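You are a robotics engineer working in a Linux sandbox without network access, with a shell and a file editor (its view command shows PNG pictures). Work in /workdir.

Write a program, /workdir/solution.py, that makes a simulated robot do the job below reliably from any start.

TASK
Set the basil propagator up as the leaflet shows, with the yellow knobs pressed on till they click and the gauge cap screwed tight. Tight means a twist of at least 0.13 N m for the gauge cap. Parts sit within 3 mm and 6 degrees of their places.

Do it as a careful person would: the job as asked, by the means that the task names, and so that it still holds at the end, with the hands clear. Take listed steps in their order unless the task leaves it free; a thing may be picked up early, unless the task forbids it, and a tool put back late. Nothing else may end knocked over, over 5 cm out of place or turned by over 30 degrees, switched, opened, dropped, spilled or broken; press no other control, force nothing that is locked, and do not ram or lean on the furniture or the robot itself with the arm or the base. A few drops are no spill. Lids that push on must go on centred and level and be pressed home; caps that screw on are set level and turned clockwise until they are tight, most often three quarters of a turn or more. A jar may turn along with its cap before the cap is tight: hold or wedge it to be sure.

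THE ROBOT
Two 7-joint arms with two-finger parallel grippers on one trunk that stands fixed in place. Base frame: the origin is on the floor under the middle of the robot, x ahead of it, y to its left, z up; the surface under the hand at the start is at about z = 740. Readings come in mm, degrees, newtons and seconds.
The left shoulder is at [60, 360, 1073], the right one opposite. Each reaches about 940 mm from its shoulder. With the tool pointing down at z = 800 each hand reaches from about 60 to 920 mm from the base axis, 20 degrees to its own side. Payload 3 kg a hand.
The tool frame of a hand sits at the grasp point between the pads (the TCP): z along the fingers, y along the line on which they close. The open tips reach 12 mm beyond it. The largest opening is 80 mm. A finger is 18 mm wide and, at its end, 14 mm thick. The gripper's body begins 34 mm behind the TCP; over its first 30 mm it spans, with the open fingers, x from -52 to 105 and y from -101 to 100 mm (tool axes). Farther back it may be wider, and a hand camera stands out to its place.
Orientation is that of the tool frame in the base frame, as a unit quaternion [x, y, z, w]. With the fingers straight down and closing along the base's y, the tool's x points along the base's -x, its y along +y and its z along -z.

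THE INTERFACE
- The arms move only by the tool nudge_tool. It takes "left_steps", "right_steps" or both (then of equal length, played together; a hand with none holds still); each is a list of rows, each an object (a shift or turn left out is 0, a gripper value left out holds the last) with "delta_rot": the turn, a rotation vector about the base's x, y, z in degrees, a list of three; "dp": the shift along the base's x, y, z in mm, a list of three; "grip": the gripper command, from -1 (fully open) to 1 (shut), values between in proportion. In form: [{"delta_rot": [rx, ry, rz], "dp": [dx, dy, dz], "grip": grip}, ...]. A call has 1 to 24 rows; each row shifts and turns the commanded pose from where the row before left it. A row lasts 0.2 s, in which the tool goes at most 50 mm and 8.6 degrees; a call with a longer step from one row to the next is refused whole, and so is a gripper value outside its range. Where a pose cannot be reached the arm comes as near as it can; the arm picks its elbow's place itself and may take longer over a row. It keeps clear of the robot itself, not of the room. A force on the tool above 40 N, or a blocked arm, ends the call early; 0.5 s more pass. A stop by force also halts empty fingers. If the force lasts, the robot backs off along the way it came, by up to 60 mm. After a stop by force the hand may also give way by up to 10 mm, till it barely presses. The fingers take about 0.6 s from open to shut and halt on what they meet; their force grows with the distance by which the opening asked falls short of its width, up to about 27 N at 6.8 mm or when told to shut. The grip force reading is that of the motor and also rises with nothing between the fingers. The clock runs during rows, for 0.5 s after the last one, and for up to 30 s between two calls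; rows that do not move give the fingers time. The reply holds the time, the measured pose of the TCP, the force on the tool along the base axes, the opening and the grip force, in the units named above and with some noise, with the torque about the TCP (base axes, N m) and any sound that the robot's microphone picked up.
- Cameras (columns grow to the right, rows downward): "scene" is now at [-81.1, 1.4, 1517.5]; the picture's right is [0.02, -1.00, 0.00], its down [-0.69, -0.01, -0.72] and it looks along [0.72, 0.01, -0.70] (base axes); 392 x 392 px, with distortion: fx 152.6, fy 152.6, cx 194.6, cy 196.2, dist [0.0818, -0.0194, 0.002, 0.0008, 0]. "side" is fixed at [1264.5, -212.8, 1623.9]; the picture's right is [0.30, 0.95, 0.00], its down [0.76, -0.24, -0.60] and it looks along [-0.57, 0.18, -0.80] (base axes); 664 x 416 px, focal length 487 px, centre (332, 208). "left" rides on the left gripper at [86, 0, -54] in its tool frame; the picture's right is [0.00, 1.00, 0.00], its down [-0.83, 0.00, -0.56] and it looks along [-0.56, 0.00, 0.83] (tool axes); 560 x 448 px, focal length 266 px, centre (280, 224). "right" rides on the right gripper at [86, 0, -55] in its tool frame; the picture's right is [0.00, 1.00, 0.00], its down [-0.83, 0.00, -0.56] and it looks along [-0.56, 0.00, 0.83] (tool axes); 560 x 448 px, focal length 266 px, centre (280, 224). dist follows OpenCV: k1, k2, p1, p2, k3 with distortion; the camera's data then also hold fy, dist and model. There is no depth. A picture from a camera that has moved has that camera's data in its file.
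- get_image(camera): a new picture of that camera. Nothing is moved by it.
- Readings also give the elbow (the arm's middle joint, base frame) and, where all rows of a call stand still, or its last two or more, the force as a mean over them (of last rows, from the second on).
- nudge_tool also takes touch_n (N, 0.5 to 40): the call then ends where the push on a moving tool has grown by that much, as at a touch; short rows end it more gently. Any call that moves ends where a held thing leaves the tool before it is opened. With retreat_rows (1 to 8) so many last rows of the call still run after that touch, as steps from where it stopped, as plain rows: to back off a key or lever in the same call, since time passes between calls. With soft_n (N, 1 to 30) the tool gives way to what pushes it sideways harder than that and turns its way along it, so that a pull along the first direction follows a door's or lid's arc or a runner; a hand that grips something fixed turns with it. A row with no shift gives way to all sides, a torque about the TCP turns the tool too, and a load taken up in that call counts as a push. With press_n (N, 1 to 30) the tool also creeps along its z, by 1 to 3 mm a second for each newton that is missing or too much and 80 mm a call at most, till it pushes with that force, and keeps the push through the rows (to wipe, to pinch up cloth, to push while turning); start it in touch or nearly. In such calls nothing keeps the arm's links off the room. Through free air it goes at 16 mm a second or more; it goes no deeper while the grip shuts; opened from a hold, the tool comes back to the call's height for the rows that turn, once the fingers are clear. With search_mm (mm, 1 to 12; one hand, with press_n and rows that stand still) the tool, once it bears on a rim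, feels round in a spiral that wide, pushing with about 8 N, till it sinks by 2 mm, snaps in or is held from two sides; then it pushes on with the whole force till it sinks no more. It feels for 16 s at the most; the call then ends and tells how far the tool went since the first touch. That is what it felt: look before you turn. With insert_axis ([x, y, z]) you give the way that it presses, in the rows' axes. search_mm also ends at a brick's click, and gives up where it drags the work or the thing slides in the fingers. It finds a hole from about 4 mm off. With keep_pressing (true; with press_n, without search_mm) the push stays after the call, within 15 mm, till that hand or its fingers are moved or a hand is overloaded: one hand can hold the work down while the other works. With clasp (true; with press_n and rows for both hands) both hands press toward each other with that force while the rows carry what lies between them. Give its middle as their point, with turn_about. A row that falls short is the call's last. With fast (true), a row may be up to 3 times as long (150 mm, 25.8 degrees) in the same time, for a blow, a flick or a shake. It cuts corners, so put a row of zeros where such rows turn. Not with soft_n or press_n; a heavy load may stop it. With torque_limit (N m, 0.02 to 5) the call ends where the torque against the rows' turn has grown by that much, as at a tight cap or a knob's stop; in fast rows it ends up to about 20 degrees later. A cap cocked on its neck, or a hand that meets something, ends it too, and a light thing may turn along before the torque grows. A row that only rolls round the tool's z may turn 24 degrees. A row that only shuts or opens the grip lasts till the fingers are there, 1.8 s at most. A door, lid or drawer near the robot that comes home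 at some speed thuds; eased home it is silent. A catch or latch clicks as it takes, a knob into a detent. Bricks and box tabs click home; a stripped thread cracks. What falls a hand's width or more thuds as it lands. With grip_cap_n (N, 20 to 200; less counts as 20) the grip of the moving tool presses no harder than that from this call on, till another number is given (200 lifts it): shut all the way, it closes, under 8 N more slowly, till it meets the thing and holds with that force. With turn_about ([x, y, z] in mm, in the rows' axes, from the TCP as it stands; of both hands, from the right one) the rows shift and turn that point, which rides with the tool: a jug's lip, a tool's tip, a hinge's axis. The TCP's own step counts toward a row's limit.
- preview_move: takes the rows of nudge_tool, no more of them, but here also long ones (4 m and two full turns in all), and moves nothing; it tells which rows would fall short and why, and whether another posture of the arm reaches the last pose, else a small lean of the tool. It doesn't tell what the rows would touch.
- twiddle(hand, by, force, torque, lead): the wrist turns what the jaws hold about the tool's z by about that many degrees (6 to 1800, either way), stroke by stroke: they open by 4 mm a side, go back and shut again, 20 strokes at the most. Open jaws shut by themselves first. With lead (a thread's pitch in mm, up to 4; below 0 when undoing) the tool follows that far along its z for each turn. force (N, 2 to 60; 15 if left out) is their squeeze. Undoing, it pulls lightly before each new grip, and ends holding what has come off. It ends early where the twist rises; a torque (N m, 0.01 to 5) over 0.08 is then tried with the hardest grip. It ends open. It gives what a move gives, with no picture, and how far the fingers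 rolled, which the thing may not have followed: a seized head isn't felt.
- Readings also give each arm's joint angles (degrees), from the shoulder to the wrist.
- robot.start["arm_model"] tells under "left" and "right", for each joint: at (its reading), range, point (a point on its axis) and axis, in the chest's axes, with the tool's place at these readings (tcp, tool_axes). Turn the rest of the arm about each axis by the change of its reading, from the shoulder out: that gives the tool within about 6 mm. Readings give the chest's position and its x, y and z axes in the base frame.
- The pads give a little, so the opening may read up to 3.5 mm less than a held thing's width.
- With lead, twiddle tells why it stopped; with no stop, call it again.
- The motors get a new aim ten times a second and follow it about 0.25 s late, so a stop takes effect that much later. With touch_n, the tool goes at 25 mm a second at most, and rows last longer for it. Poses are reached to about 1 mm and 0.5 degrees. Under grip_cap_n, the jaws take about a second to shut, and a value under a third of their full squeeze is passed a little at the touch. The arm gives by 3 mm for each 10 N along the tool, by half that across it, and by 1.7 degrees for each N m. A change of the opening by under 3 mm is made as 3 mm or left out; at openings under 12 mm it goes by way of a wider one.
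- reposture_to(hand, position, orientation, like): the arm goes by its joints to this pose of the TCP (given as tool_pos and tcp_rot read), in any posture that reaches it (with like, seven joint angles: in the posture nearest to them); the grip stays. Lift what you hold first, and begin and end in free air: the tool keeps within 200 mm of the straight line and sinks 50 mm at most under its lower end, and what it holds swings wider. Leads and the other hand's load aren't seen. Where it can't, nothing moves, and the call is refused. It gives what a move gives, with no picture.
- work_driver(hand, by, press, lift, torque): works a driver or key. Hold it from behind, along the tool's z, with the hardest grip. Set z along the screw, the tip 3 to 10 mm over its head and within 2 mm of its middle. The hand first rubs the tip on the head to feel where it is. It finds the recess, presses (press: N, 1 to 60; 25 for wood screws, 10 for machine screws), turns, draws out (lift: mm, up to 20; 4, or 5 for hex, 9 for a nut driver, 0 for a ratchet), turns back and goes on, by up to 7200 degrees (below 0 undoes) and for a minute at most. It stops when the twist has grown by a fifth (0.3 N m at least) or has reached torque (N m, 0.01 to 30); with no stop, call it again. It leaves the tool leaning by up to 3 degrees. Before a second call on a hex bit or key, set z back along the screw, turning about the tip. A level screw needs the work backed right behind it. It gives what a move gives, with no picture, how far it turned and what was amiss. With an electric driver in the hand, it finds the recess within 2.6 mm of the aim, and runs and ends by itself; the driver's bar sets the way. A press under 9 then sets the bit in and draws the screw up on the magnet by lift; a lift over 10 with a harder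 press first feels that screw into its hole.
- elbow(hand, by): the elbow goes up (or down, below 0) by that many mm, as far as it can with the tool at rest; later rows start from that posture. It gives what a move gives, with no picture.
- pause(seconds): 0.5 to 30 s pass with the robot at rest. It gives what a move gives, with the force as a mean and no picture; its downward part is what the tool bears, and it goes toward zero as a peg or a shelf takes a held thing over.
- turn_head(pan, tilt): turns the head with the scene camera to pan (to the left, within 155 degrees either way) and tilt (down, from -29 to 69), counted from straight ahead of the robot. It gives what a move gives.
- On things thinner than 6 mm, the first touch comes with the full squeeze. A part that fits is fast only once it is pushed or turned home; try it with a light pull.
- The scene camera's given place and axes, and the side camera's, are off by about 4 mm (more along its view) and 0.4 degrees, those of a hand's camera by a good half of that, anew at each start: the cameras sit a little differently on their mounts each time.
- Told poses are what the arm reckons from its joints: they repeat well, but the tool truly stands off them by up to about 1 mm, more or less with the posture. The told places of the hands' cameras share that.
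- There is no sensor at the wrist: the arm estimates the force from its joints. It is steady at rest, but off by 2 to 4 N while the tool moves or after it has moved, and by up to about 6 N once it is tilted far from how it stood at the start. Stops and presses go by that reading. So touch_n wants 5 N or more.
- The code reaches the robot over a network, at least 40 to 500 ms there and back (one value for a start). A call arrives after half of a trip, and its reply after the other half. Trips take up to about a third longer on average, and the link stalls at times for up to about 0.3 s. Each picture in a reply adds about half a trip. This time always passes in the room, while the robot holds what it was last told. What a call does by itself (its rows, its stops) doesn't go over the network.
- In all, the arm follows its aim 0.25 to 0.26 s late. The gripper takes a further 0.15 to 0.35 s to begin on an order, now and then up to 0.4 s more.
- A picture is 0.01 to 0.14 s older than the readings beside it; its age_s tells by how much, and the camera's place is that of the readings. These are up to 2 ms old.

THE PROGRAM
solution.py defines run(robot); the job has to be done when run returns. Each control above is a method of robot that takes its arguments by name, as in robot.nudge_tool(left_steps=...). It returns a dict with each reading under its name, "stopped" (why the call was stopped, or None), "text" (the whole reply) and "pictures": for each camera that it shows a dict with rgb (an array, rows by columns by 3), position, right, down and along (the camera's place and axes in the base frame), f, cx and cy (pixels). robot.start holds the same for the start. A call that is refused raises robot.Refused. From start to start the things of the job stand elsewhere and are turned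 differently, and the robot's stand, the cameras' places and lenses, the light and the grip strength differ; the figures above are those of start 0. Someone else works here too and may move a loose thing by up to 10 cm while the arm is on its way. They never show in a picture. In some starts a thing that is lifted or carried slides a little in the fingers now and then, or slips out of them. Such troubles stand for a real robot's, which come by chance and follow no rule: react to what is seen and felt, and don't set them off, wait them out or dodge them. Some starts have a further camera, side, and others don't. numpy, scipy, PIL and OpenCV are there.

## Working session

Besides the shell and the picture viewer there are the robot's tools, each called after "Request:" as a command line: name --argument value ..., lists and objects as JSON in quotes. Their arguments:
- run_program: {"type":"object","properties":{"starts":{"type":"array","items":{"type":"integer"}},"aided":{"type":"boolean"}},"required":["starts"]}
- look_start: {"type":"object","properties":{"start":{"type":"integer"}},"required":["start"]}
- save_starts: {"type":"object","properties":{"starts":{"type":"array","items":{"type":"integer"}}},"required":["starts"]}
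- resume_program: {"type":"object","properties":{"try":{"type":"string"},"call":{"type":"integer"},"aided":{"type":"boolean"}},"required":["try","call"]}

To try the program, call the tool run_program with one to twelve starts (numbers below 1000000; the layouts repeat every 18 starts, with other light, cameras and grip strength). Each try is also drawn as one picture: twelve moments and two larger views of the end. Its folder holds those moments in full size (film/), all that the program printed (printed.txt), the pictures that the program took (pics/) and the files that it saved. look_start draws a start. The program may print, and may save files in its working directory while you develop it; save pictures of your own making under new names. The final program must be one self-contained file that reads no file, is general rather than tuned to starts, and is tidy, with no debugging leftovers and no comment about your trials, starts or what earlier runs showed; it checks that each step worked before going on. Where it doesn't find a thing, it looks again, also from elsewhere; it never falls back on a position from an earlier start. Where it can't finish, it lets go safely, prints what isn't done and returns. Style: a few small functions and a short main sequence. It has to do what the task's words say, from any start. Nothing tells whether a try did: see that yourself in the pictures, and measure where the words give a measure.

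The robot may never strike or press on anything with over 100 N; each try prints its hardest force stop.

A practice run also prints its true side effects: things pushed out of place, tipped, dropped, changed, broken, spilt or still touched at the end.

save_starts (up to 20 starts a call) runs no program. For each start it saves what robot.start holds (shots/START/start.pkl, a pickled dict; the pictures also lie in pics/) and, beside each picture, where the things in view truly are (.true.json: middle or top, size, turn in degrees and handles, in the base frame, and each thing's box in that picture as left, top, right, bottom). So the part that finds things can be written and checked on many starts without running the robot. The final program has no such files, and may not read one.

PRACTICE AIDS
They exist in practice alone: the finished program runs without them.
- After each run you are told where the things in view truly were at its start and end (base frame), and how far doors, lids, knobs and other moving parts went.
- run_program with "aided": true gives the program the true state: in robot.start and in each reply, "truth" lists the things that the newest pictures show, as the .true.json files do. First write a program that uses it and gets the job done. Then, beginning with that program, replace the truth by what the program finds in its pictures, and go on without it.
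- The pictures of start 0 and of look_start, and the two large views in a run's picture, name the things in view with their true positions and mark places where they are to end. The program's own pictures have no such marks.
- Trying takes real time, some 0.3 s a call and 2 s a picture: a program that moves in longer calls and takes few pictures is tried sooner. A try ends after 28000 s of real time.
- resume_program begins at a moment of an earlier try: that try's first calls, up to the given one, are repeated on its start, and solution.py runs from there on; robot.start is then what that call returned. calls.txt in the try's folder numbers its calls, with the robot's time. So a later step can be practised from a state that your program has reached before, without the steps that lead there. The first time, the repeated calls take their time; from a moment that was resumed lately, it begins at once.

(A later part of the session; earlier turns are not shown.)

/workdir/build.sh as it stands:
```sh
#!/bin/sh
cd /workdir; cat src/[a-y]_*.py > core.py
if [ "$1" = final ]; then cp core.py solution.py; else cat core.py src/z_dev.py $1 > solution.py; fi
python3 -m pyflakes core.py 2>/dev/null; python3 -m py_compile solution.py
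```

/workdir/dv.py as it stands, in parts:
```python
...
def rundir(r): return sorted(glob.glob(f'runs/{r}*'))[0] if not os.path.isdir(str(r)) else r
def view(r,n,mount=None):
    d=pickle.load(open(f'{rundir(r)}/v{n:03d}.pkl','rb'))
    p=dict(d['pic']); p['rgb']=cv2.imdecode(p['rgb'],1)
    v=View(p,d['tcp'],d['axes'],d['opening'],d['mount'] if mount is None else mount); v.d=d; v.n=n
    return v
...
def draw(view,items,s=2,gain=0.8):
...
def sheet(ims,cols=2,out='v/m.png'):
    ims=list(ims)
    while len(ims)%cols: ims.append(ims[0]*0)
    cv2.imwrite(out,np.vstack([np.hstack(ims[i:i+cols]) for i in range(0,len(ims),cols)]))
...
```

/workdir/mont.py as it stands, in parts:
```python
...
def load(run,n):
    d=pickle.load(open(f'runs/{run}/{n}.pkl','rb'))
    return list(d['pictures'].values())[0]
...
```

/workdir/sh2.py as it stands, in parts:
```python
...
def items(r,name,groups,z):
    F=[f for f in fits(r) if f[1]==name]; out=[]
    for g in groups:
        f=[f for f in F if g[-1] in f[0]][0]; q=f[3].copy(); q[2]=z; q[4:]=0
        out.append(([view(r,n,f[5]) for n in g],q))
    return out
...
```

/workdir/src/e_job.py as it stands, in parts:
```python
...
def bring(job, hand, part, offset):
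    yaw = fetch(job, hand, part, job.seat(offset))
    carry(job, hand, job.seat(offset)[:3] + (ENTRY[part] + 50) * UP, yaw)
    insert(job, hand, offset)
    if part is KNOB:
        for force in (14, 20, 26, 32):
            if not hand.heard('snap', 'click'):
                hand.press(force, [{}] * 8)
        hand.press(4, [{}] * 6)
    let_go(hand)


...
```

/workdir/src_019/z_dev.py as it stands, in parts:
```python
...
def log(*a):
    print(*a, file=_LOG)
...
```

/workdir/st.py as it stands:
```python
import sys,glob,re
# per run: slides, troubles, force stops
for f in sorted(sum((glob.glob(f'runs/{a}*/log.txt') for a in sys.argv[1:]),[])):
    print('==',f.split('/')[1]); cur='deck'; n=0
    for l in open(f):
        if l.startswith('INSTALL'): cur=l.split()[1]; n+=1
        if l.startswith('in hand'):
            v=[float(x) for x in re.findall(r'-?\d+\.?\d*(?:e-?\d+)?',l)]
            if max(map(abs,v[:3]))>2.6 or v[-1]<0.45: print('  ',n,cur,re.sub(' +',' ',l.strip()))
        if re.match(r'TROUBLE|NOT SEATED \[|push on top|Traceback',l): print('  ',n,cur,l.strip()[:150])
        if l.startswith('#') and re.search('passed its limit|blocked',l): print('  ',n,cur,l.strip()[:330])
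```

```bash
cd /workdir; python3 st.py 023; for r in 221 226 231 223 230; do echo "=== $r"; grep -n -m1 -B22 'TROUBLE the .* is not in the fingers' runs/023_start$r/log.txt | grep -v '  fit\|  look' | cut -c1-200 | sed 's/; the commanded.*//'; done
```

```text
== 023_start219
== 023_start221
   2 knob TROUBLE the knob is not where it was seen 238.9
   14 seedling in hand [ 0.4 1.1 -3.2] [-4.2 -1.7] 0.25
   14 seedling TROUBLE the seedling is not in the fingers 1133.2
   14 seedling TROUBLE no seedling is to be found 1148.0
   14 seedling TROUBLE no seedling is to be found 1164.0
   14 seedling TROUBLE no seedling is to be found 1179.7
   14 seedling TROUBLE no seedling is to be found 1196.2
   14 seedling TROUBLE no seedling is to be found 1212.1
== 023_start223
   0 deck TROUBLE the tank is not where it was seen 53.9
   15 dome TROUBLE the dome is not in the fingers 1062.5
   18 dome TROUBLE no dome is to be found 1205.4
   18 dome TROUBLE no dome is to be found 1218.6
   18 dome TROUBLE no dome is to be found 1233.7
   18 dome TROUBLE no dome is to be found 1248.9
   18 dome TROUBLE no dome is to be found 1264.1
   18 dome TROUBLE no dome is to be found 1279.2
== 023_start225
== 023_start226
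   12 seedling in hand [-0. 0.4 -0.9] [-1.8 1. ] 0.1
   12 seedling TROUBLE the seedling is not in the fingers 850.7
   14 seedling TROUBLE no seedling is to be found 965.4
   14 seedling TROUBLE no seedling is to be found 980.3
   14 seedling TROUBLE no seedling is to be found 995.5
   14 seedling TROUBLE no seedling is to be found 1010.2
   14 seedling TROUBLE no seedling is to be found 1025.1
   14 seedling TROUBLE no seedling is to be found 1039.7
== 023_start227
   18 dome in hand [ 1.5 -0.4 6.4] [-0.4 2.2] 0.69
== 023_start228
   2 knob TROUBLE the knob is not where it was seen 268.4
   13 seedling in hand [-0.5 0.9 -2.7] [-1.2 -0.4] 0.79
== 023_start229
   15 dome NOT SEATED [662.5 -12.2 806.    0.    0.    0. ]
== 023_start230
   6 gauge TROUBLE the gauge cap is not in the fingers 527.3
== 023_start231
   11 seedling in hand [-0. 0. -0.] [-0. 0.4] 0.13
   11 seedling TROUBLE the seedling is not in the fingers 926.0
   14 seedling TROUBLE no seedling is to be found 1104.9
   14 seedling TROUBLE no seedling is to be found 1121.3
   14 seedling TROUBLE no seedling is to be found 1137.6
   14 seedling TROUBLE no seedling is to be found 1153.9
   14 seedling TROUBLE no seedling is to be found 1169.8
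   14 seedling TROUBLE no seedling is to be found 1185.6
== 023_start232
   9 pot TROUBLE the pot is not where it was seen 725.9
== 023_start233
=== 221
1020-held 32.9 0.1
1021-#629 1122.2 nudge r n5  [618.1, -354.4, 797.2] F [-0.1, 1.0, -0.3] Tz -0.17 w 32.9 
1022-pinch 0 1.0 32.9
1023-#630 1123.1 nudge r n1  [617.4, -353.9, 806.3] F [-0.9, 0.3, 0.6] Tz -0.15 w 32.9 
1030-in hand [-0.1  0.5 -1. ] [-0.1 -0.3] 0.99
1031-#633 1127.0 nudge r n7  [617.3, -354.2, 958.1] F [-0.7, 0.1, -1.0] Tz -0.21 w 32.9 heard: thud
1032-#634 1129.9 nudge r n11  [602.6, -81.1, 958.6] F [-1.2, -0.1, 1.2] Tz -0.24 w 32.9 
1033-#635 1131.0 nudge r n2  [602.2, -80.4, 920.4] F [0.1, -0.1, 0.5] Tz -0.17 w 32.9 
1034-#636 1131.9 nudge r n1  [602.1, -81.6, 920.2] F [-0.6, 0.0, -0.3] Tz -0.15 w 32.9 
1041-in hand [ 0.4  1.1 -3.2] [-4.2 -1.7] 0.25
1042:TROUBLE the seedling is not in the fingers 1133.2
=== 226
804-held 33.4 0.8
805-#504 840.7 nudge r n5  [583.3, -298.9, 797.0] F [-1.7, -1.4, 2.2] Tz 0.08 w 33.4 
806-pinch 0 0.9 33.4
807-#505 841.5 nudge r n1  [583.5, -299.7, 807.1] F [-1.4, -0.7, 1.2] Tz -0.02 w 33.4 
814-in hand [-0.2  0.5 -0.5] [-0.1 -1.2] 1.0
815-#508 844.9 nudge r n7  [583.4, -298.6, 957.9] F [-2.0, -0.7, 1.1] Tz -0.04 w 33.4 heard: thud
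816-#509 847.7 nudge r n11  [650.6, -43.8, 957.9] F [-1.1, -0.1, 2.0] Tz -0.03 w 33.4 
817-#510 848.7 nudge r n2  [650.3, -44.4, 920.4] F [0.7, 0.1, 2.2] Tz 0.07 w 33.4 
818-#511 849.5 nudge r n1  [650.4, -43.7, 919.5] F [0.4, 0.4, 1.9] Tz 0.0 w 33.4 
825-in hand [-0.   0.4 -0.9] [-1.8  1. ] 0.1
826:TROUBLE the seedling is not in the fingers 850.7
=== 231
784-held 33.5 0.2
785-#501 913.8 nudge r n5  [592.6, -353.7, 797.6] F [-0.8, 0.4, 0.6] Tz 0.08 w 33.5 
786-pinch 0 0.9 33.5
787-#502 914.8 nudge r n1  [592.3, -353.8, 806.6] F [-0.7, 1.0, -2.5] Tz -0.1 w 33.5 
794-in hand [-0.  -0.  -1.3] [-1.  -1.8] 0.88
795-#505 918.7 nudge r n7  [592.8, -353.8, 959.0] F [-2.9, 0.6, -0.8] Tz 0.09 w 33.5 heard: thud
796-#506 922.5 nudge r n15  [666.2, 9.1, 959.3] F [-1.6, 1.1, -1.4] Tz 0.08 w 33.5 
797-#507 923.6 nudge r n2  [667.5, 8.7, 919.7] F [-2.8, 0.9, -0.8] Tz 0.2 w 33.5 
798-#508 924.6 nudge r n1  [667.7, 8.8, 921.3] F [-0.8, 0.2, -2.6] Tz 0.16 w 33.5 
805-in hand [-0.  0. -0.] [-0.   0.4] 0.13
806:TROUBLE the seedling is not in the fingers 926.0
=== 223
1015-#629 1034.4 nudge r n7  [604.2, -58.4, 910.5] F [-1.2, 0.1, 0.8] Tz -0.12 w 44.3 
1016-#630 1035.2 nudge r n1  [603.9, -58.8, 910.3] F [-1.9, 0.2, 1.5] Tz -0.14 w 44.3 
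1019-INSTALL dome (53, -41, 6)
1020-FETCH dome [ 0. -1. 33.  9.] [ 606.5 -369.4  744.9]
1021-#633 1039.8 nudge r n1  [603.9, -58.8, 910.2] F [-1.8, 0.2, 1.3] Tz -0.15 w 23.3 
1022-#634 1044.1 nudge r n18  [606.8, -368.8, 909.5] F [-0.6, 0.3, 1.4] Tz -0.08 w 23.3 
1025-#637 1050.2 nudge r n20  [607.0, -370.3, 909.7] F [-1.0, 0.1, 1.6] Tz 0.14 w 23.3 
1026-#638 1051.5 nudge r n3  [606.0, -369.4, 853.4] F [-2.4, 1.5, 1.5] Tz 0.06 w 23.3 
1030-#641 1054.5 nudge r n4  [606.1, -369.8, 829.5] F [-1.9, -0.1, 2.4] Tz 0.03 w 23.3 
1031-#642 1056.2 nudge r n5 {'touch_n': 6} [606.9, -370.1, 809.1] F [-1.8, -0.6, 1.8] Tz 0.03 w 23.3 
1032-cramped False short -0.11491216224032996
1033-#643 1057.4 nudge r n1  [606.9, -370.0, 809.0] F [-1.9, -0.7, 1.9] Tz 0.02 w 12.2 
1034-held 12.2 37.5
1035-#644 1059.5 nudge r n7  [606.0, -369.9, 969.4] F [-1.6, -0.1, -0.1] Tz -0.18 w 12.0 
1036-#645 1062.5 nudge r n18  [670.7, -42.4, 969.2] F [-2.3, -0.7, 1.8] Tz 0.04 w 0.0 stopped in row 13 (right hand): the held thing left the tool
1037:TROUBLE the dome is not in the fingers 1062.5
=== 230
554-#336 505.3 nudge l n6  [625.0, -43.7, 910.4] F [-1.0, 0.2, -2.0] Tz -0.17 w 21.8 
555-#337 506.1 nudge l n1  [626.2, -42.6, 909.0] F [-1.5, -0.6, -2.2] Tz 0.0 w 21.8 
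559-INSTALL gauge cap (0, 0, 22)
560-FETCH gauge cap [ 12.  -12.1 -35.5  14.9] [860.5 188.1 743.5]
561-#340 508.9 nudge l n1  [626.1, -42.7, 909.1] F [-1.4, -0.5, -2.3] Tz 0.01 w 36.7 
562-#341 512.5 nudge l n15  [831.2, 194.7, 910.5] F [-1.5, 0.1, -1.1] Tz -0.1 w 36.7 
565-#344 518.3 nudge l n20  [861.0, 189.7, 910.4] F [-0.5, -0.2, -0.5] Tz -0.14 w 36.7 
566-#345 519.7 nudge l n3  [860.6, 189.2, 846.6] F [0.4, 0.1, -1.1] Tz 0.16 w 36.7 
570-#348 522.6 nudge l n5  [861.2, 189.3, 821.4] F [-0.3, -0.9, -1.6] Tz 0.12 w 36.7 
571-#349 524.6 nudge l n6 {'touch_n': 6} [860.2, 189.6, 791.7] F [0.5, -1.1, -0.2] Tz 0.12 w 36.7 
572-cramped False short 0.050819038802387695
573-#350 525.8 nudge l n1  [860.3, 189.7, 791.7] F [0.6, -1.1, -0.1] Tz 0.12 w 27.6 
574-held 27.6 35.4
575-#351 527.3 nudge l n6  [860.2, 189.4, 917.5] F [-0.3, 0.4, -2.0] Tz -0.07 w 0.0 stopped in row 5 (left hand): the held thing left the tool
576:TROUBLE the gauge cap is not in the fingers 527.3
```

```bash
cd /workdir && cat > last.py <<'EOF'
from dv import *
ims=[]
for r in sys.argv[1:]:
    n=max(int(os.path.basename(f)[1:4]) for f in glob.glob(rundir(r)+'/v*.pkl'))
    ims+=[draw(view(r,k),[],1) for k in (n-1,n)]
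sheet(ims,4)
EOF
python3 last.py 023_start221 023_start226 023_start231 023_start223
```

```text
(no output)
```

View /workdir/v/m.png

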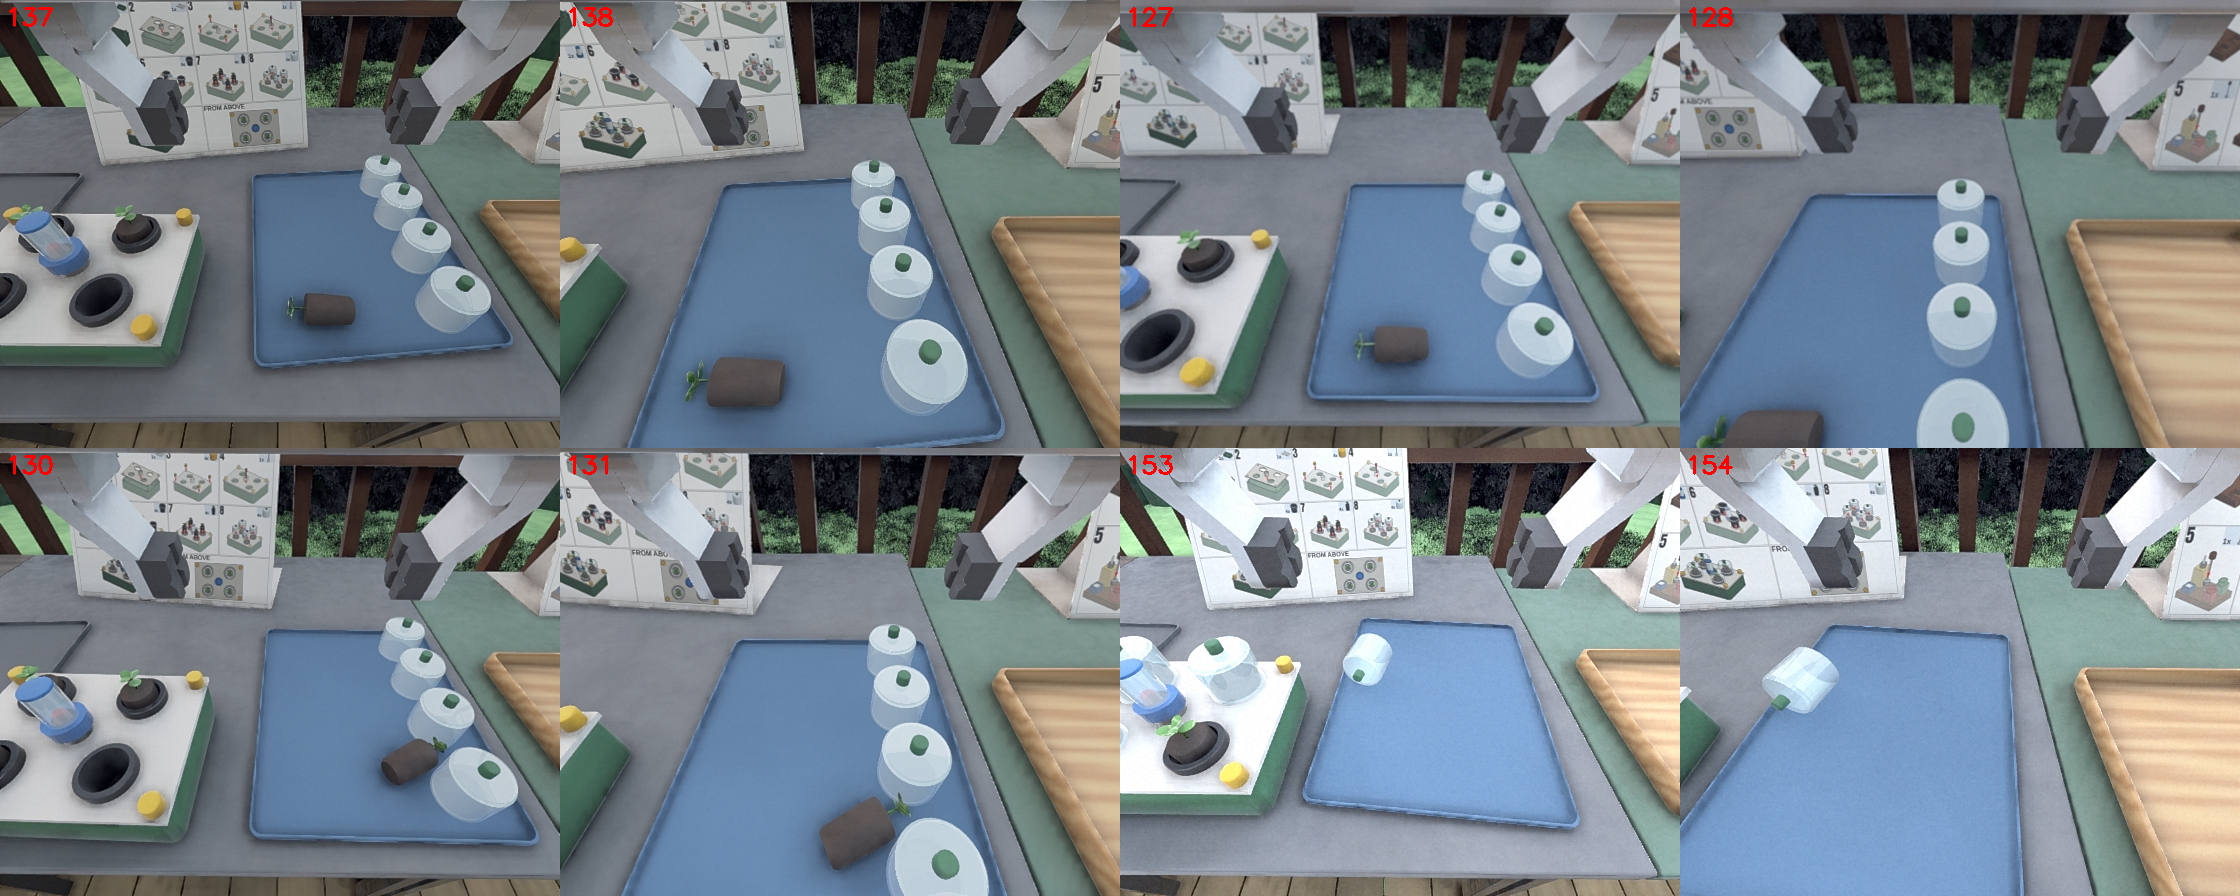

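```bash
cd /workdir && sed -i 's/for force in (14, 20, 26, 32)/for force in (15, 22, 30)/' src/e_job.py && cat > x/e8.py <<'EOF'
def _run(robot):
    R = robot._r
    log(list(R.start.keys()))
    ims = []
    for i in range(10):
        rep = R.nudge_tool(right_steps=[{'dp': [0, 0, 3]}] * 5)
        pic = R.get_image(camera='right')['pictures']['right']['rgb']
        ims.append(pic[::-1, ::-1, ::-1][:300, 180:380])
        log('LIFT', rep['clock'], rep['right_tool_pos'], rep['right_gripper_width'], rep['right_grip_force'], rep['stopped'], [l for l in rep['text'].splitlines() if 'heard' in l])
    cv2.imwrite('lift.png', np.hstack(ims))
EOF
./build.sh x/e8.py; sed -n 500,506p runs/023_start231/calls.txt
```

```text
500 912.0 s nudge_tool
501 913.8 s nudge_tool
502 914.8 s nudge_tool
503 916.1 s pause
504 916.4 s get_image
505 918.7 s nudge_tool
506 922.5 s nudge_tool
```

Request:
resume_program --try "023_start231" --call 504

```text
start 231: the program ran to its end; ended at 938 s after 20 calls; force stops 0; side effects: none; picture: runs/024_start231/film.png
truly, at the start (base frame, mm): propagator tank middle [737.0, -60.0, 778.0], turned 86.0 degrees; planting deck middle [665.0, 237.0, 758.0], turned -87.0 degrees; level float middle [843.0, 295.0, 796.0], turned -87.0 degrees; seedling pot middle [593.0, -273.0, 766.0], turned -91.0 degrees; basil seedling middle [592.0, -355.0, 780.0], turned 179.0 degrees; clear dome middle [591.0, -440.0, 776.0], turned -91.0 degrees; seedling pot middle [671.0, -274.0, 766.0], turned -91.0 degrees; basil seedling middle [670.0, -356.0, 780.0], turned -146.0 degrees; clear dome middle [669.0, -441.0, 776.0], turned -91.0 degrees; seedling pot middle [749.0, -275.0, 766.0], turned -91.0 degrees; basil seedling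 middle [748.0, -357.0, 780.0], turned -111.0 degrees; clear dome middle [747.0, -442.0, 776.0], turned -91.0 degrees; seedling pot middle [827.0, -276.0, 766.0], turned -91.0 degrees; basil seedling middle [826.0, -358.0, 780.0], turned -76.0 degrees; clear dome middle [825.0, -443.0, 776.0], turned -91.0 degrees; locking knob middle [864.0, 363.0, 751.0], turned 92.0 degrees
truly, at the end (base frame, mm): propagator tank middle [624.0, -43.0, 778.0], turned 89.0 degrees; planting deck middle [624.0, -43.0, 814.0], turned -91.0 degrees; level float middle [623.0, -44.0, 793.0], turned -120.0 degrees; seedling pot middle [665.0, -96.0, 794.0], turned -66.0 degrees; basil seedling middle [592.0, -354.0, 780.0], turned 179.0 degrees; clear dome middle [591.0, -440.0, 776.0], turned -91.0 degrees; seedling pot middle [581.0, -95.0, 794.0], turned -161.0 degrees; basil seedling middle [670.0, -356.0, 780.0], turned -146.0 degrees; clear dome middle [669.0, -441.0, 776.0], turned -91.0 degrees; seedling pot middle [583.0, 12.0, 794.0], turned -172.0 degrees; basil seedling middle [748.0, -357.0, 780.0], turned -111.0 degrees; clear dome middle [747.0, -442.0, 776.0], turned -91.0 degrees; seedling pot middle [666.0, 10.0, 794.0], turned -116.0 degrees; basil seedling middle [826.0, -358.0, 780.0], turned -76.0 degrees; clear dome middle [825.0, -443.0, 776.0], turned -91.0 degrees; locking knob middle [694.0, 58.0, 814.0], turned 35.0 degrees
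```

```bash
cd /workdir; grep -v '^#' runs/024_start231/log.txt | cut -c1-400
```

```text
['stopped', 'text', 'clock', 'left_tool_pos', 'left_tcp_rot', 'left_force', 'left_torque', 'left_gripper_width', 'left_grip_force', 'left_joint angles', 'left_elbow', 'right_tool_pos', 'right_tcp_rot', 'right_force', 'right_torque', 'right_gripper_width', 'right_grip_force', 'right_joint angles', 'right_elbow', 'chest position', 'chest axes', 'head pan, tilt', 'taken', 'pictures', 'arm_model']
LIFT 918.2 [592.4, -353.8, 821.9] 33.5 0.3 None []
LIFT 920.4 [592.5, -354.2, 837.3] 33.5 0.5 None []
LIFT 922.5 [592.2, -353.8, 851.6] 33.5 0.2 None []
LIFT 924.6 [592.1, -354.0, 866.8] 33.5 0.1 None []
LIFT 926.8 [592.2, -354.5, 882.5] 33.5 0.0 None []
LIFT 929.0 [592.5, -354.0, 897.2] 33.5 0.1 None ['heard: thud']
LIFT 931.1 [592.2, -354.0, 912.6] 33.5 0.0 None []
LIFT 933.3 [592.5, -353.8, 927.3] 33.5 0.1 None []
LIFT 935.5 [592.5, -353.7, 942.4] 33.5 0.2 None []
LIFT 937.6 [592.7, -354.0, 957.2] 33.5 0.0 None []
```

View /workdir/runs/024_start231/lift.png

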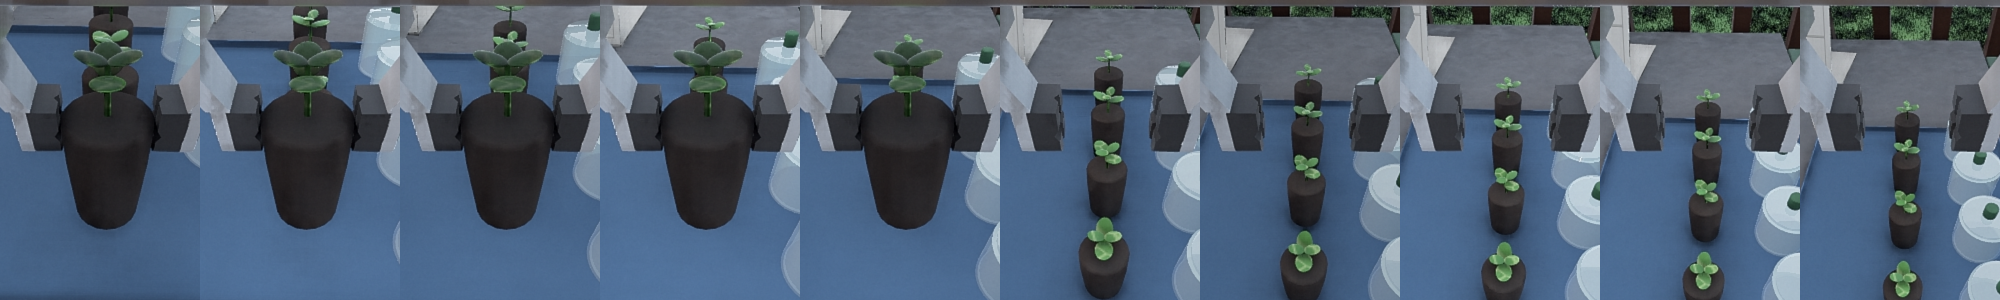

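```bash
cd /workdir && cat > x/e8.py <<'EOF'
def _run(robot):
    R = robot._r
    R.nudge_tool(right_steps=[{'dp': [0, 0, -3]}] * 3)
    R.nudge_tool(right_steps=[{'grip': 1 - 43 / 40}])
    R.nudge_tool(right_steps=[{'grip': 1 - 31.5 / 40}]); R.pause(seconds=2)
    ims = []
    for i in range(11):
        rep = R.nudge_tool(right_steps=[{'dp': [0, 0, 3]}] * 5)
        pic = R.get_image(camera='right')['pictures']['right']['rgb']
        ims.append(pic[::-1, ::-1, ::-1][:300, 180:380])
        log('LIFT', rep['clock'], rep['right_tool_pos'], rep['right_gripper_width'], rep['right_grip_force'], rep['stopped'], [l for l in rep['text'].splitlines() if 'heard' in l])
    cv2.imwrite('lift.png', np.hstack(ims))
EOF
./build.sh x/e8.py; for r in 019_start217 019_start220 019_start224 023_start227; do grep -E '^FETCH|^in hand' runs/$r/log.txt | awk '/^FETCH/{f=$0} /^in hand/{s=$0; gsub(/[][]/," ",s); split(s,a," "); if (a[5]>3) print f, "->", $0}' | sed 's/  */ /g'; done
```

```text
FETCH pot [ 0. -42.3 21.1 12. ] [ 629.4 -282.8 742.2] -> in hand [ 1.3 -0.3 7.5] [0. 0.5] 0.67
FETCH dome [ 0. -2.9 39.6 9. ] [ 667. -391.1 744.1] -> in hand [ 0.8 -0.3 3.6] [-1.3 1.7] 0.71
FETCH pot [ 0. 45.8 21.4 12.8] [ 845.2 -280. 742.8] -> in hand [1.3 0.3 3.6] [-0.2 0.4] 0.79
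FETCH dome [ 0. -6.3 31.5 9. ] [ 841.8 -446.8 743.7] -> in hand [0.2 0.5 7.3] [-0.5 1.2] 0.89
FETCH dome [ 6. -3.4 26. 9. ] [ 872.9 -408. 743.6] -> in hand [ 1.5 -0.4 6.4] [-0.4 2.2] 0.69
```

Request:
resume_program --try "023_start231" --call 504

```text
start 231: the program ran to its end; ended at 947 s after 26 calls; force stops 0; side effects: herb plug0 is still touched; picture: runs/025_start231/film.png
truly, at the start (base frame, mm): propagator tank middle [737.0, -60.0, 778.0], turned 86.0 degrees; planting deck middle [665.0, 237.0, 758.0], turned -87.0 degrees; level float middle [843.0, 295.0, 796.0], turned -87.0 degrees; seedling pot middle [593.0, -273.0, 766.0], turned -91.0 degrees; basil seedling middle [592.0, -355.0, 780.0], turned 179.0 degrees; clear dome middle [591.0, -440.0, 776.0], turned -91.0 degrees; seedling pot middle [671.0, -274.0, 766.0], turned -91.0 degrees; basil seedling middle [670.0, -356.0, 780.0], turned -146.0 degrees; clear dome middle [669.0, -441.0, 776.0], turned -91.0 degrees; seedling pot middle [749.0, -275.0, 766.0], turned -91.0 degrees; basil seedling middle [748.0, -357.0, 780.0], turned -111.0 degrees; clear dome middle [747.0, -442.0, 776.0], turned -91.0 degrees; seedling pot middle [827.0, -276.0, 766.0], turned -91.0 degrees; basil seedling middle [826.0, -358.0, 780.0], turned -76.0 degrees; clear dome middle [825.0, -443.0, 776.0], turned -91.0 degrees; locking knob middle [864.0, 363.0, 751.0], turned 92.0 degrees
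truly, at the end (base frame, mm): propagator tank middle [624.0, -43.0, 778.0], turned 89.0 degrees; planting deck middle [624.0, -43.0, 814.0], turned -91.0 degrees; seedling pot middle [665.0, -96.0, 794.0], turned -66.0 degrees; basil seedling middle [592.0, -354.0, 945.0], turned 179.0 degrees; clear dome middle [591.0, -440.0, 776.0], turned -91.0 degrees; seedling pot middle [581.0, -95.0, 794.0], turned -161.0 degrees; basil seedling middle [670.0, -356.0, 780.0], turned -146.0 degrees; clear dome middle [669.0, -441.0, 776.0], turned -91.0 degrees; seedling pot middle [583.0, 12.0, 794.0], turned -172.0 degrees; basil seedling middle [748.0, -357.0, 780.0], turned -111.0 degrees; clear dome middle [747.0, -442.0, 776.0], turned -91.0 degrees; seedling pot middle [666.0, 10.0, 794.0], turned -116.0 degrees; basil seedling middle [826.0, -358.0, 780.0], turned -76.0 degrees; clear dome middle [825.0, -443.0, 776.0], turned -91.0 degrees; locking knob middle [694.0, 58.0, 814.0], turned 35.0 degrees; locking knob middle [558.0, 61.0, 814.0], turned 134.0 degrees
```

```bash
cd /workdir; grep -v '^#' runs/025_start231/log.txt | cut -c1-200
```

```text
LIFT 925.3 [592.4, -353.9, 813.1] 31.6 0.9 None []
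LIFT 927.5 [592.3, -353.9, 828.0] 31.6 1.2 None []
LIFT 929.7 [592.3, -354.1, 843.4] 31.6 0.7 None []
LIFT 931.8 [592.3, -353.8, 858.2] 31.6 1.3 None []
LIFT 934.0 [592.3, -353.9, 873.5] 31.6 0.5 None []
LIFT 936.1 [592.4, -354.4, 888.4] 31.6 1.3 None []
LIFT 938.3 [592.1, -354.1, 903.2] 31.6 0.8 None []
LIFT 940.5 [592.4, -354.3, 917.6] 31.6 1.1 None []
LIFT 942.6 [592.3, -353.9, 933.3] 31.6 0.6 None []
LIFT 944.7 [592.2, -354.0, 948.1] 31.6 0.9 None []
LIFT 946.9 [592.1, -354.0, 962.7] 31.6 1.1 None []
```

```bash
cd /workdir && sed -i 's/1 - 31.5 \/ 40/1 - 33.2 \/ 40/' x/e8.py && ./build.sh x/e8.py
```

```text
(no output)
```

Request:
resume_program --try "023_start231" --call 504

```text
start 231: the program ran to its end; ended at 948 s after 26 calls; force stops 0; side effects: herb plug0 is still touched; picture: runs/026_start231/film.png
truly, at the start (base frame, mm): propagator tank middle [737.0, -60.0, 778.0], turned 86.0 degrees; planting deck middle [665.0, 237.0, 758.0], turned -87.0 degrees; level float middle [843.0, 295.0, 796.0], turned -87.0 degrees; seedling pot middle [593.0, -273.0, 766.0], turned -91.0 degrees; basil seedling middle [592.0, -355.0, 780.0], turned 179.0 degrees; clear dome middle [591.0, -440.0, 776.0], turned -91.0 degrees; seedling pot middle [671.0, -274.0, 766.0], turned -91.0 degrees; basil seedling middle [670.0, -356.0, 780.0], turned -146.0 degrees; clear dome middle [669.0, -441.0, 776.0], turned -91.0 degrees; seedling pot middle [749.0, -275.0, 766.0], turned -91.0 degrees; basil seedling middle [748.0, -357.0, 780.0], turned -111.0 degrees; clear dome middle [747.0, -442.0, 776.0], turned -91.0 degrees; seedling pot middle [827.0, -276.0, 766.0], turned -91.0 degrees; basil seedling middle [826.0, -358.0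, 780.0], turned -76.0 degrees; clear dome middle [825.0, -443.0, 776.0], turned -91.0 degrees; locking knob middle [864.0, 363.0, 751.0], turned 92.0 degrees
truly, at the end (base frame, mm): propagator tank middle [624.0, -43.0, 778.0], turned 89.0 degrees; planting deck middle [624.0, -43.0, 814.0], turned -91.0 degrees; seedling pot middle [665.0, -96.0, 794.0], turned -66.0 degrees; basil seedling middle [592.0, -354.0, 945.0], turned 179.0 degrees; clear dome middle [591.0, -440.0, 776.0], turned -91.0 degrees; seedling pot middle [581.0, -95.0, 794.0], turned -161.0 degrees; basil seedling middle [670.0, -356.0, 780.0], turned -146.0 degrees; clear dome middle [669.0, -441.0, 776.0], turned -91.0 degrees; seedling pot middle [583.0, 12.0, 794.0], turned -172.0 degrees; basil seedling middle [748.0, -357.0, 780.0], turned -111.0 degrees; clear dome middle [747.0, -442.0, 776.0], turned -91.0 degrees; seedling pot middle [666.0, 10.0, 794.0], turned -116.0 degrees; basil seedling middle [826.0, -358.0, 780.0], turned -76.0 degrees; clear dome middle [825.0, -443.0, 776.0], turned -91.0 degrees; locking knob middle [694.0, 58.0, 814.0], turned 35.0 degrees; locking knob middle [558.0, 61.0, 814.0], turned 134.0 degrees
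```

```bash
cd /workdir && grep -v '^#' runs/026_start231/log.txt | cut -c1-200; python3 -c "
import cv2,numpy as np
cv2.imwrite('v/m.png',np.vstack([cv2.imread(f'runs/{r}_start231/lift.png') for r in ('025','026')]))"
```

```text
LIFT 926.0 [592.5, -354.0, 813.0] 33.0 0.3 None []
LIFT 928.2 [592.4, -354.1, 827.8] 33.0 0.6 None []
LIFT 930.3 [592.3, -354.2, 842.9] 33.0 0.1 None []
LIFT 932.5 [592.2, -354.1, 857.5] 33.0 0.7 None []
LIFT 934.5 [592.3, -354.1, 872.7] 33.0 0.1 None []
LIFT 936.7 [592.3, -354.4, 887.9] 33.0 0.7 None []
LIFT 938.8 [592.1, -354.4, 903.1] 33.0 0.2 None []
LIFT 940.9 [591.9, -354.6, 917.9] 33.0 0.5 None []
LIFT 943.1 [592.3, -354.1, 933.6] 33.0 0.0 None []
LIFT 945.3 [592.3, -354.2, 947.9] 33.0 0.3 None []
LIFT 947.4 [592.0, -354.3, 963.0] 33.0 0.5 None []
```

View /workdir/v/m.png

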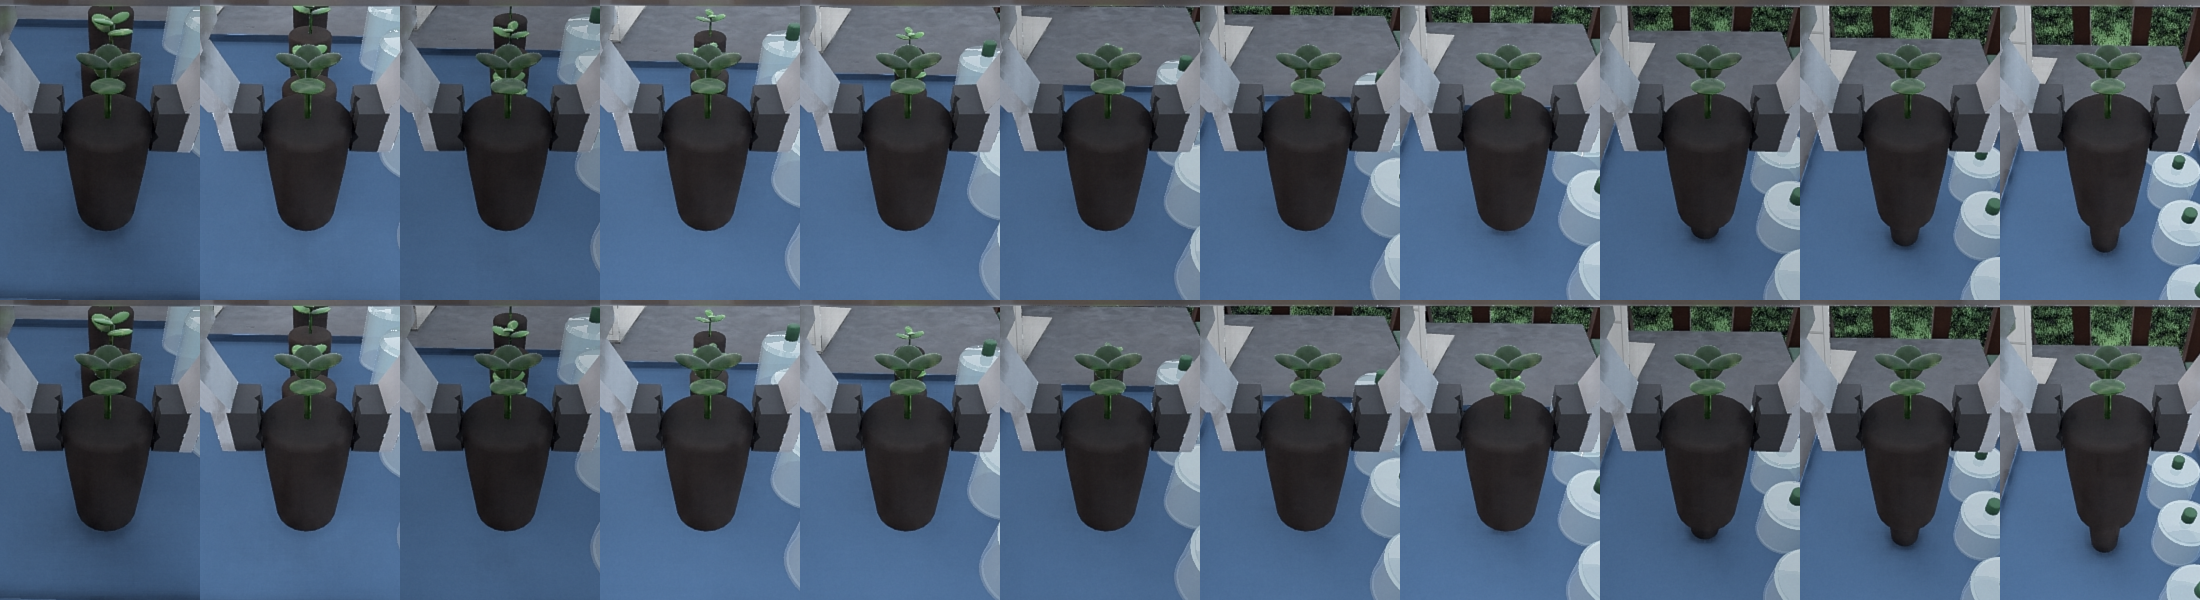

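```bash
cd /workdir && cp -r src src_023 && python3 - <<'EOF'
import pickle, numpy as np, glob
np.set_printoptions(precision=2, suppress=True)
f=sorted(glob.glob('shots/*/start.pkl'))[0]
s=pickle.load(open(f,'rb'))
m=s['arm_model']['right']
for k,v in m.items(): print(k, np.array(v))
print(s['chest position'])
EOF
cat tp.py | head -60
```

```text
at [ -1.01  -8.04   0.49 133.47   0.09  54.58  -0.53]
range [[-164.  164.]
 [ -99.   99.]
 [-164.  164.]
 [   6.  174.]
 [-164.  164.]
 [ -33.  179.]
 [-209.  119.]]
point [[  60.  -360.     0. ]
 [  60.  -360.     0. ]
 [  15.8 -359.2  312.9]
 [  97.5 -360.   324.4]
 [ 458.2 -363.5  169. ]
 [ 458.2 -363.5  169. ]
 [ 546.2 -364.4   62. ]]
axis [[ 0.    0.    1.  ]
 [ 0.02  1.    0.  ]
 [-0.14  0.    0.99]
 [ 0.01  1.   -0.  ]
 [ 0.81 -0.01 -0.58]
 [ 0.01  1.    0.  ]
 [-0.    0.   -1.  ]]
slides [False False False False False False False]
tcp [ 546.1 -364.4  -38. ]
tool_axes [[-1.  0.  0.]
 [ 0.  1.  0.]
 [-0.  0. -1.]]
[0.1, -0.1, 1073.0]
from tv import *
import os,core
class Fake:
    start=pickle.load(open('shots/0/start.pkl','rb'))
L=Hand(Fake,'left');R=Hand(Fake,'right')
D=pickle.load(open('v/lay.pkl','rb'))
core.log=lambda *a:None
for l in range(18):
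    kn,fl,cap=D[l]
    T=truth(l); d=[t for t in T if 'deck' in t['name']][0]; dk=d['centre']; pt=min([t['centre'] for t in T if 'pot' in t['name']])
    job=Job(Fake); job.deck=pose_at(min(dk[0]-22,pt[0]+28),dk[1]-288,800,90)
    job.tray=pose_at(*(fl+cap)[:2]/2-[118,0],744,0); job.spots["left"]=[pose_at(*placed((x,y,0),job.tray)) for x in (-100,-30) for y in (-30,30,90)]
    job.fixed=[Thing(HOLDER,fl)]
    job.loose=[Thing(KNOB,k-pose_at(0,0,4*(k[0]-job.tray[0]>163))) for k in kn]+[Thing(FLOAT,fl),Thing(CAP,cap)]
    out=[]; H=[]
    def pick(job,hand,t,P):
        part=t.part; job.loose.remove(t); H.append(part)
        rim=clearance(grasp_point(part,t.pose,P.lean),tool_axes(P.pick_yaw,P.lean),part.width+9,obstacle_points([Thing(TRAY_RIM,job.tray)],t.pose),0)
        out.append(f'{part.name[0]} l{P.lean} y{P.pick_yaw:.0f}/{P.place_yaw:.0f} g{P.gap:.0f}'+(f' RIM{rim:.0f}' if rim<3 else '')); return True
    def put_down(job,hand):
        sp=free_spot(job,hand); out[-1]+=f' PARK{(sp[:2]-dk[:2]).astype(int)}'; job.loose.append(Thing(H[-1],sp))
    core.pick=pick; core.put_down=put_down; t0=time.time()
    for part in (KNOB,FLOAT,CAP):
        for o in sorted(SEATS[part], key=lambda o: -apart(job.seat(o), L.shoulder)):
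            fetch(job,L,part,job.seat(o)); job.fitted.append((part,o))
    print(l,' | '.join(out),f'{time.time()-t0:.0f}s')
```

```bash
cd /workdir; ls; ls src x; wc -l src/*; cat build.sh
```

```text
__pycache__
build.sh
caltest.py
core.py
core_016.py
dv.py
last.py
lg.sh
lib0.py
meas.py
mont.py
pics
runs
sg.py
sh2.py
shape.py
shots
solution.py
src
src_016
src_019
src_023
src_old
st.py
start0
summ.py
t_deck.py
t_thr.py
t_tray.py
tp.py
tp2.py
tv.py
v
x
src:
a_head.py
b_parts.py
c_see.py
d_hand.py
e_job.py
f_steps.py
z_dev.py

x:
e1.py
e2.py
e3.py
e4.py
e5.py
e6.py
e7.py
e8.py
   62 src/a_head.py
   79 src/b_parts.py
  174 src/c_see.py
  249 src/d_hand.py
  365 src/e_job.py
  145 src/f_steps.py
   62 src/z_dev.py
 1136 total
#!/bin/sh
cd /workdir; cat src/[a-y]_*.py > core.py
if [ "$1" = final ]; then cp core.py solution.py; else cat core.py src/z_dev.py $1 > solution.py; fi
python3 -m pyflakes core.py 2>/dev/null; python3 -m py_compile solution.py
```

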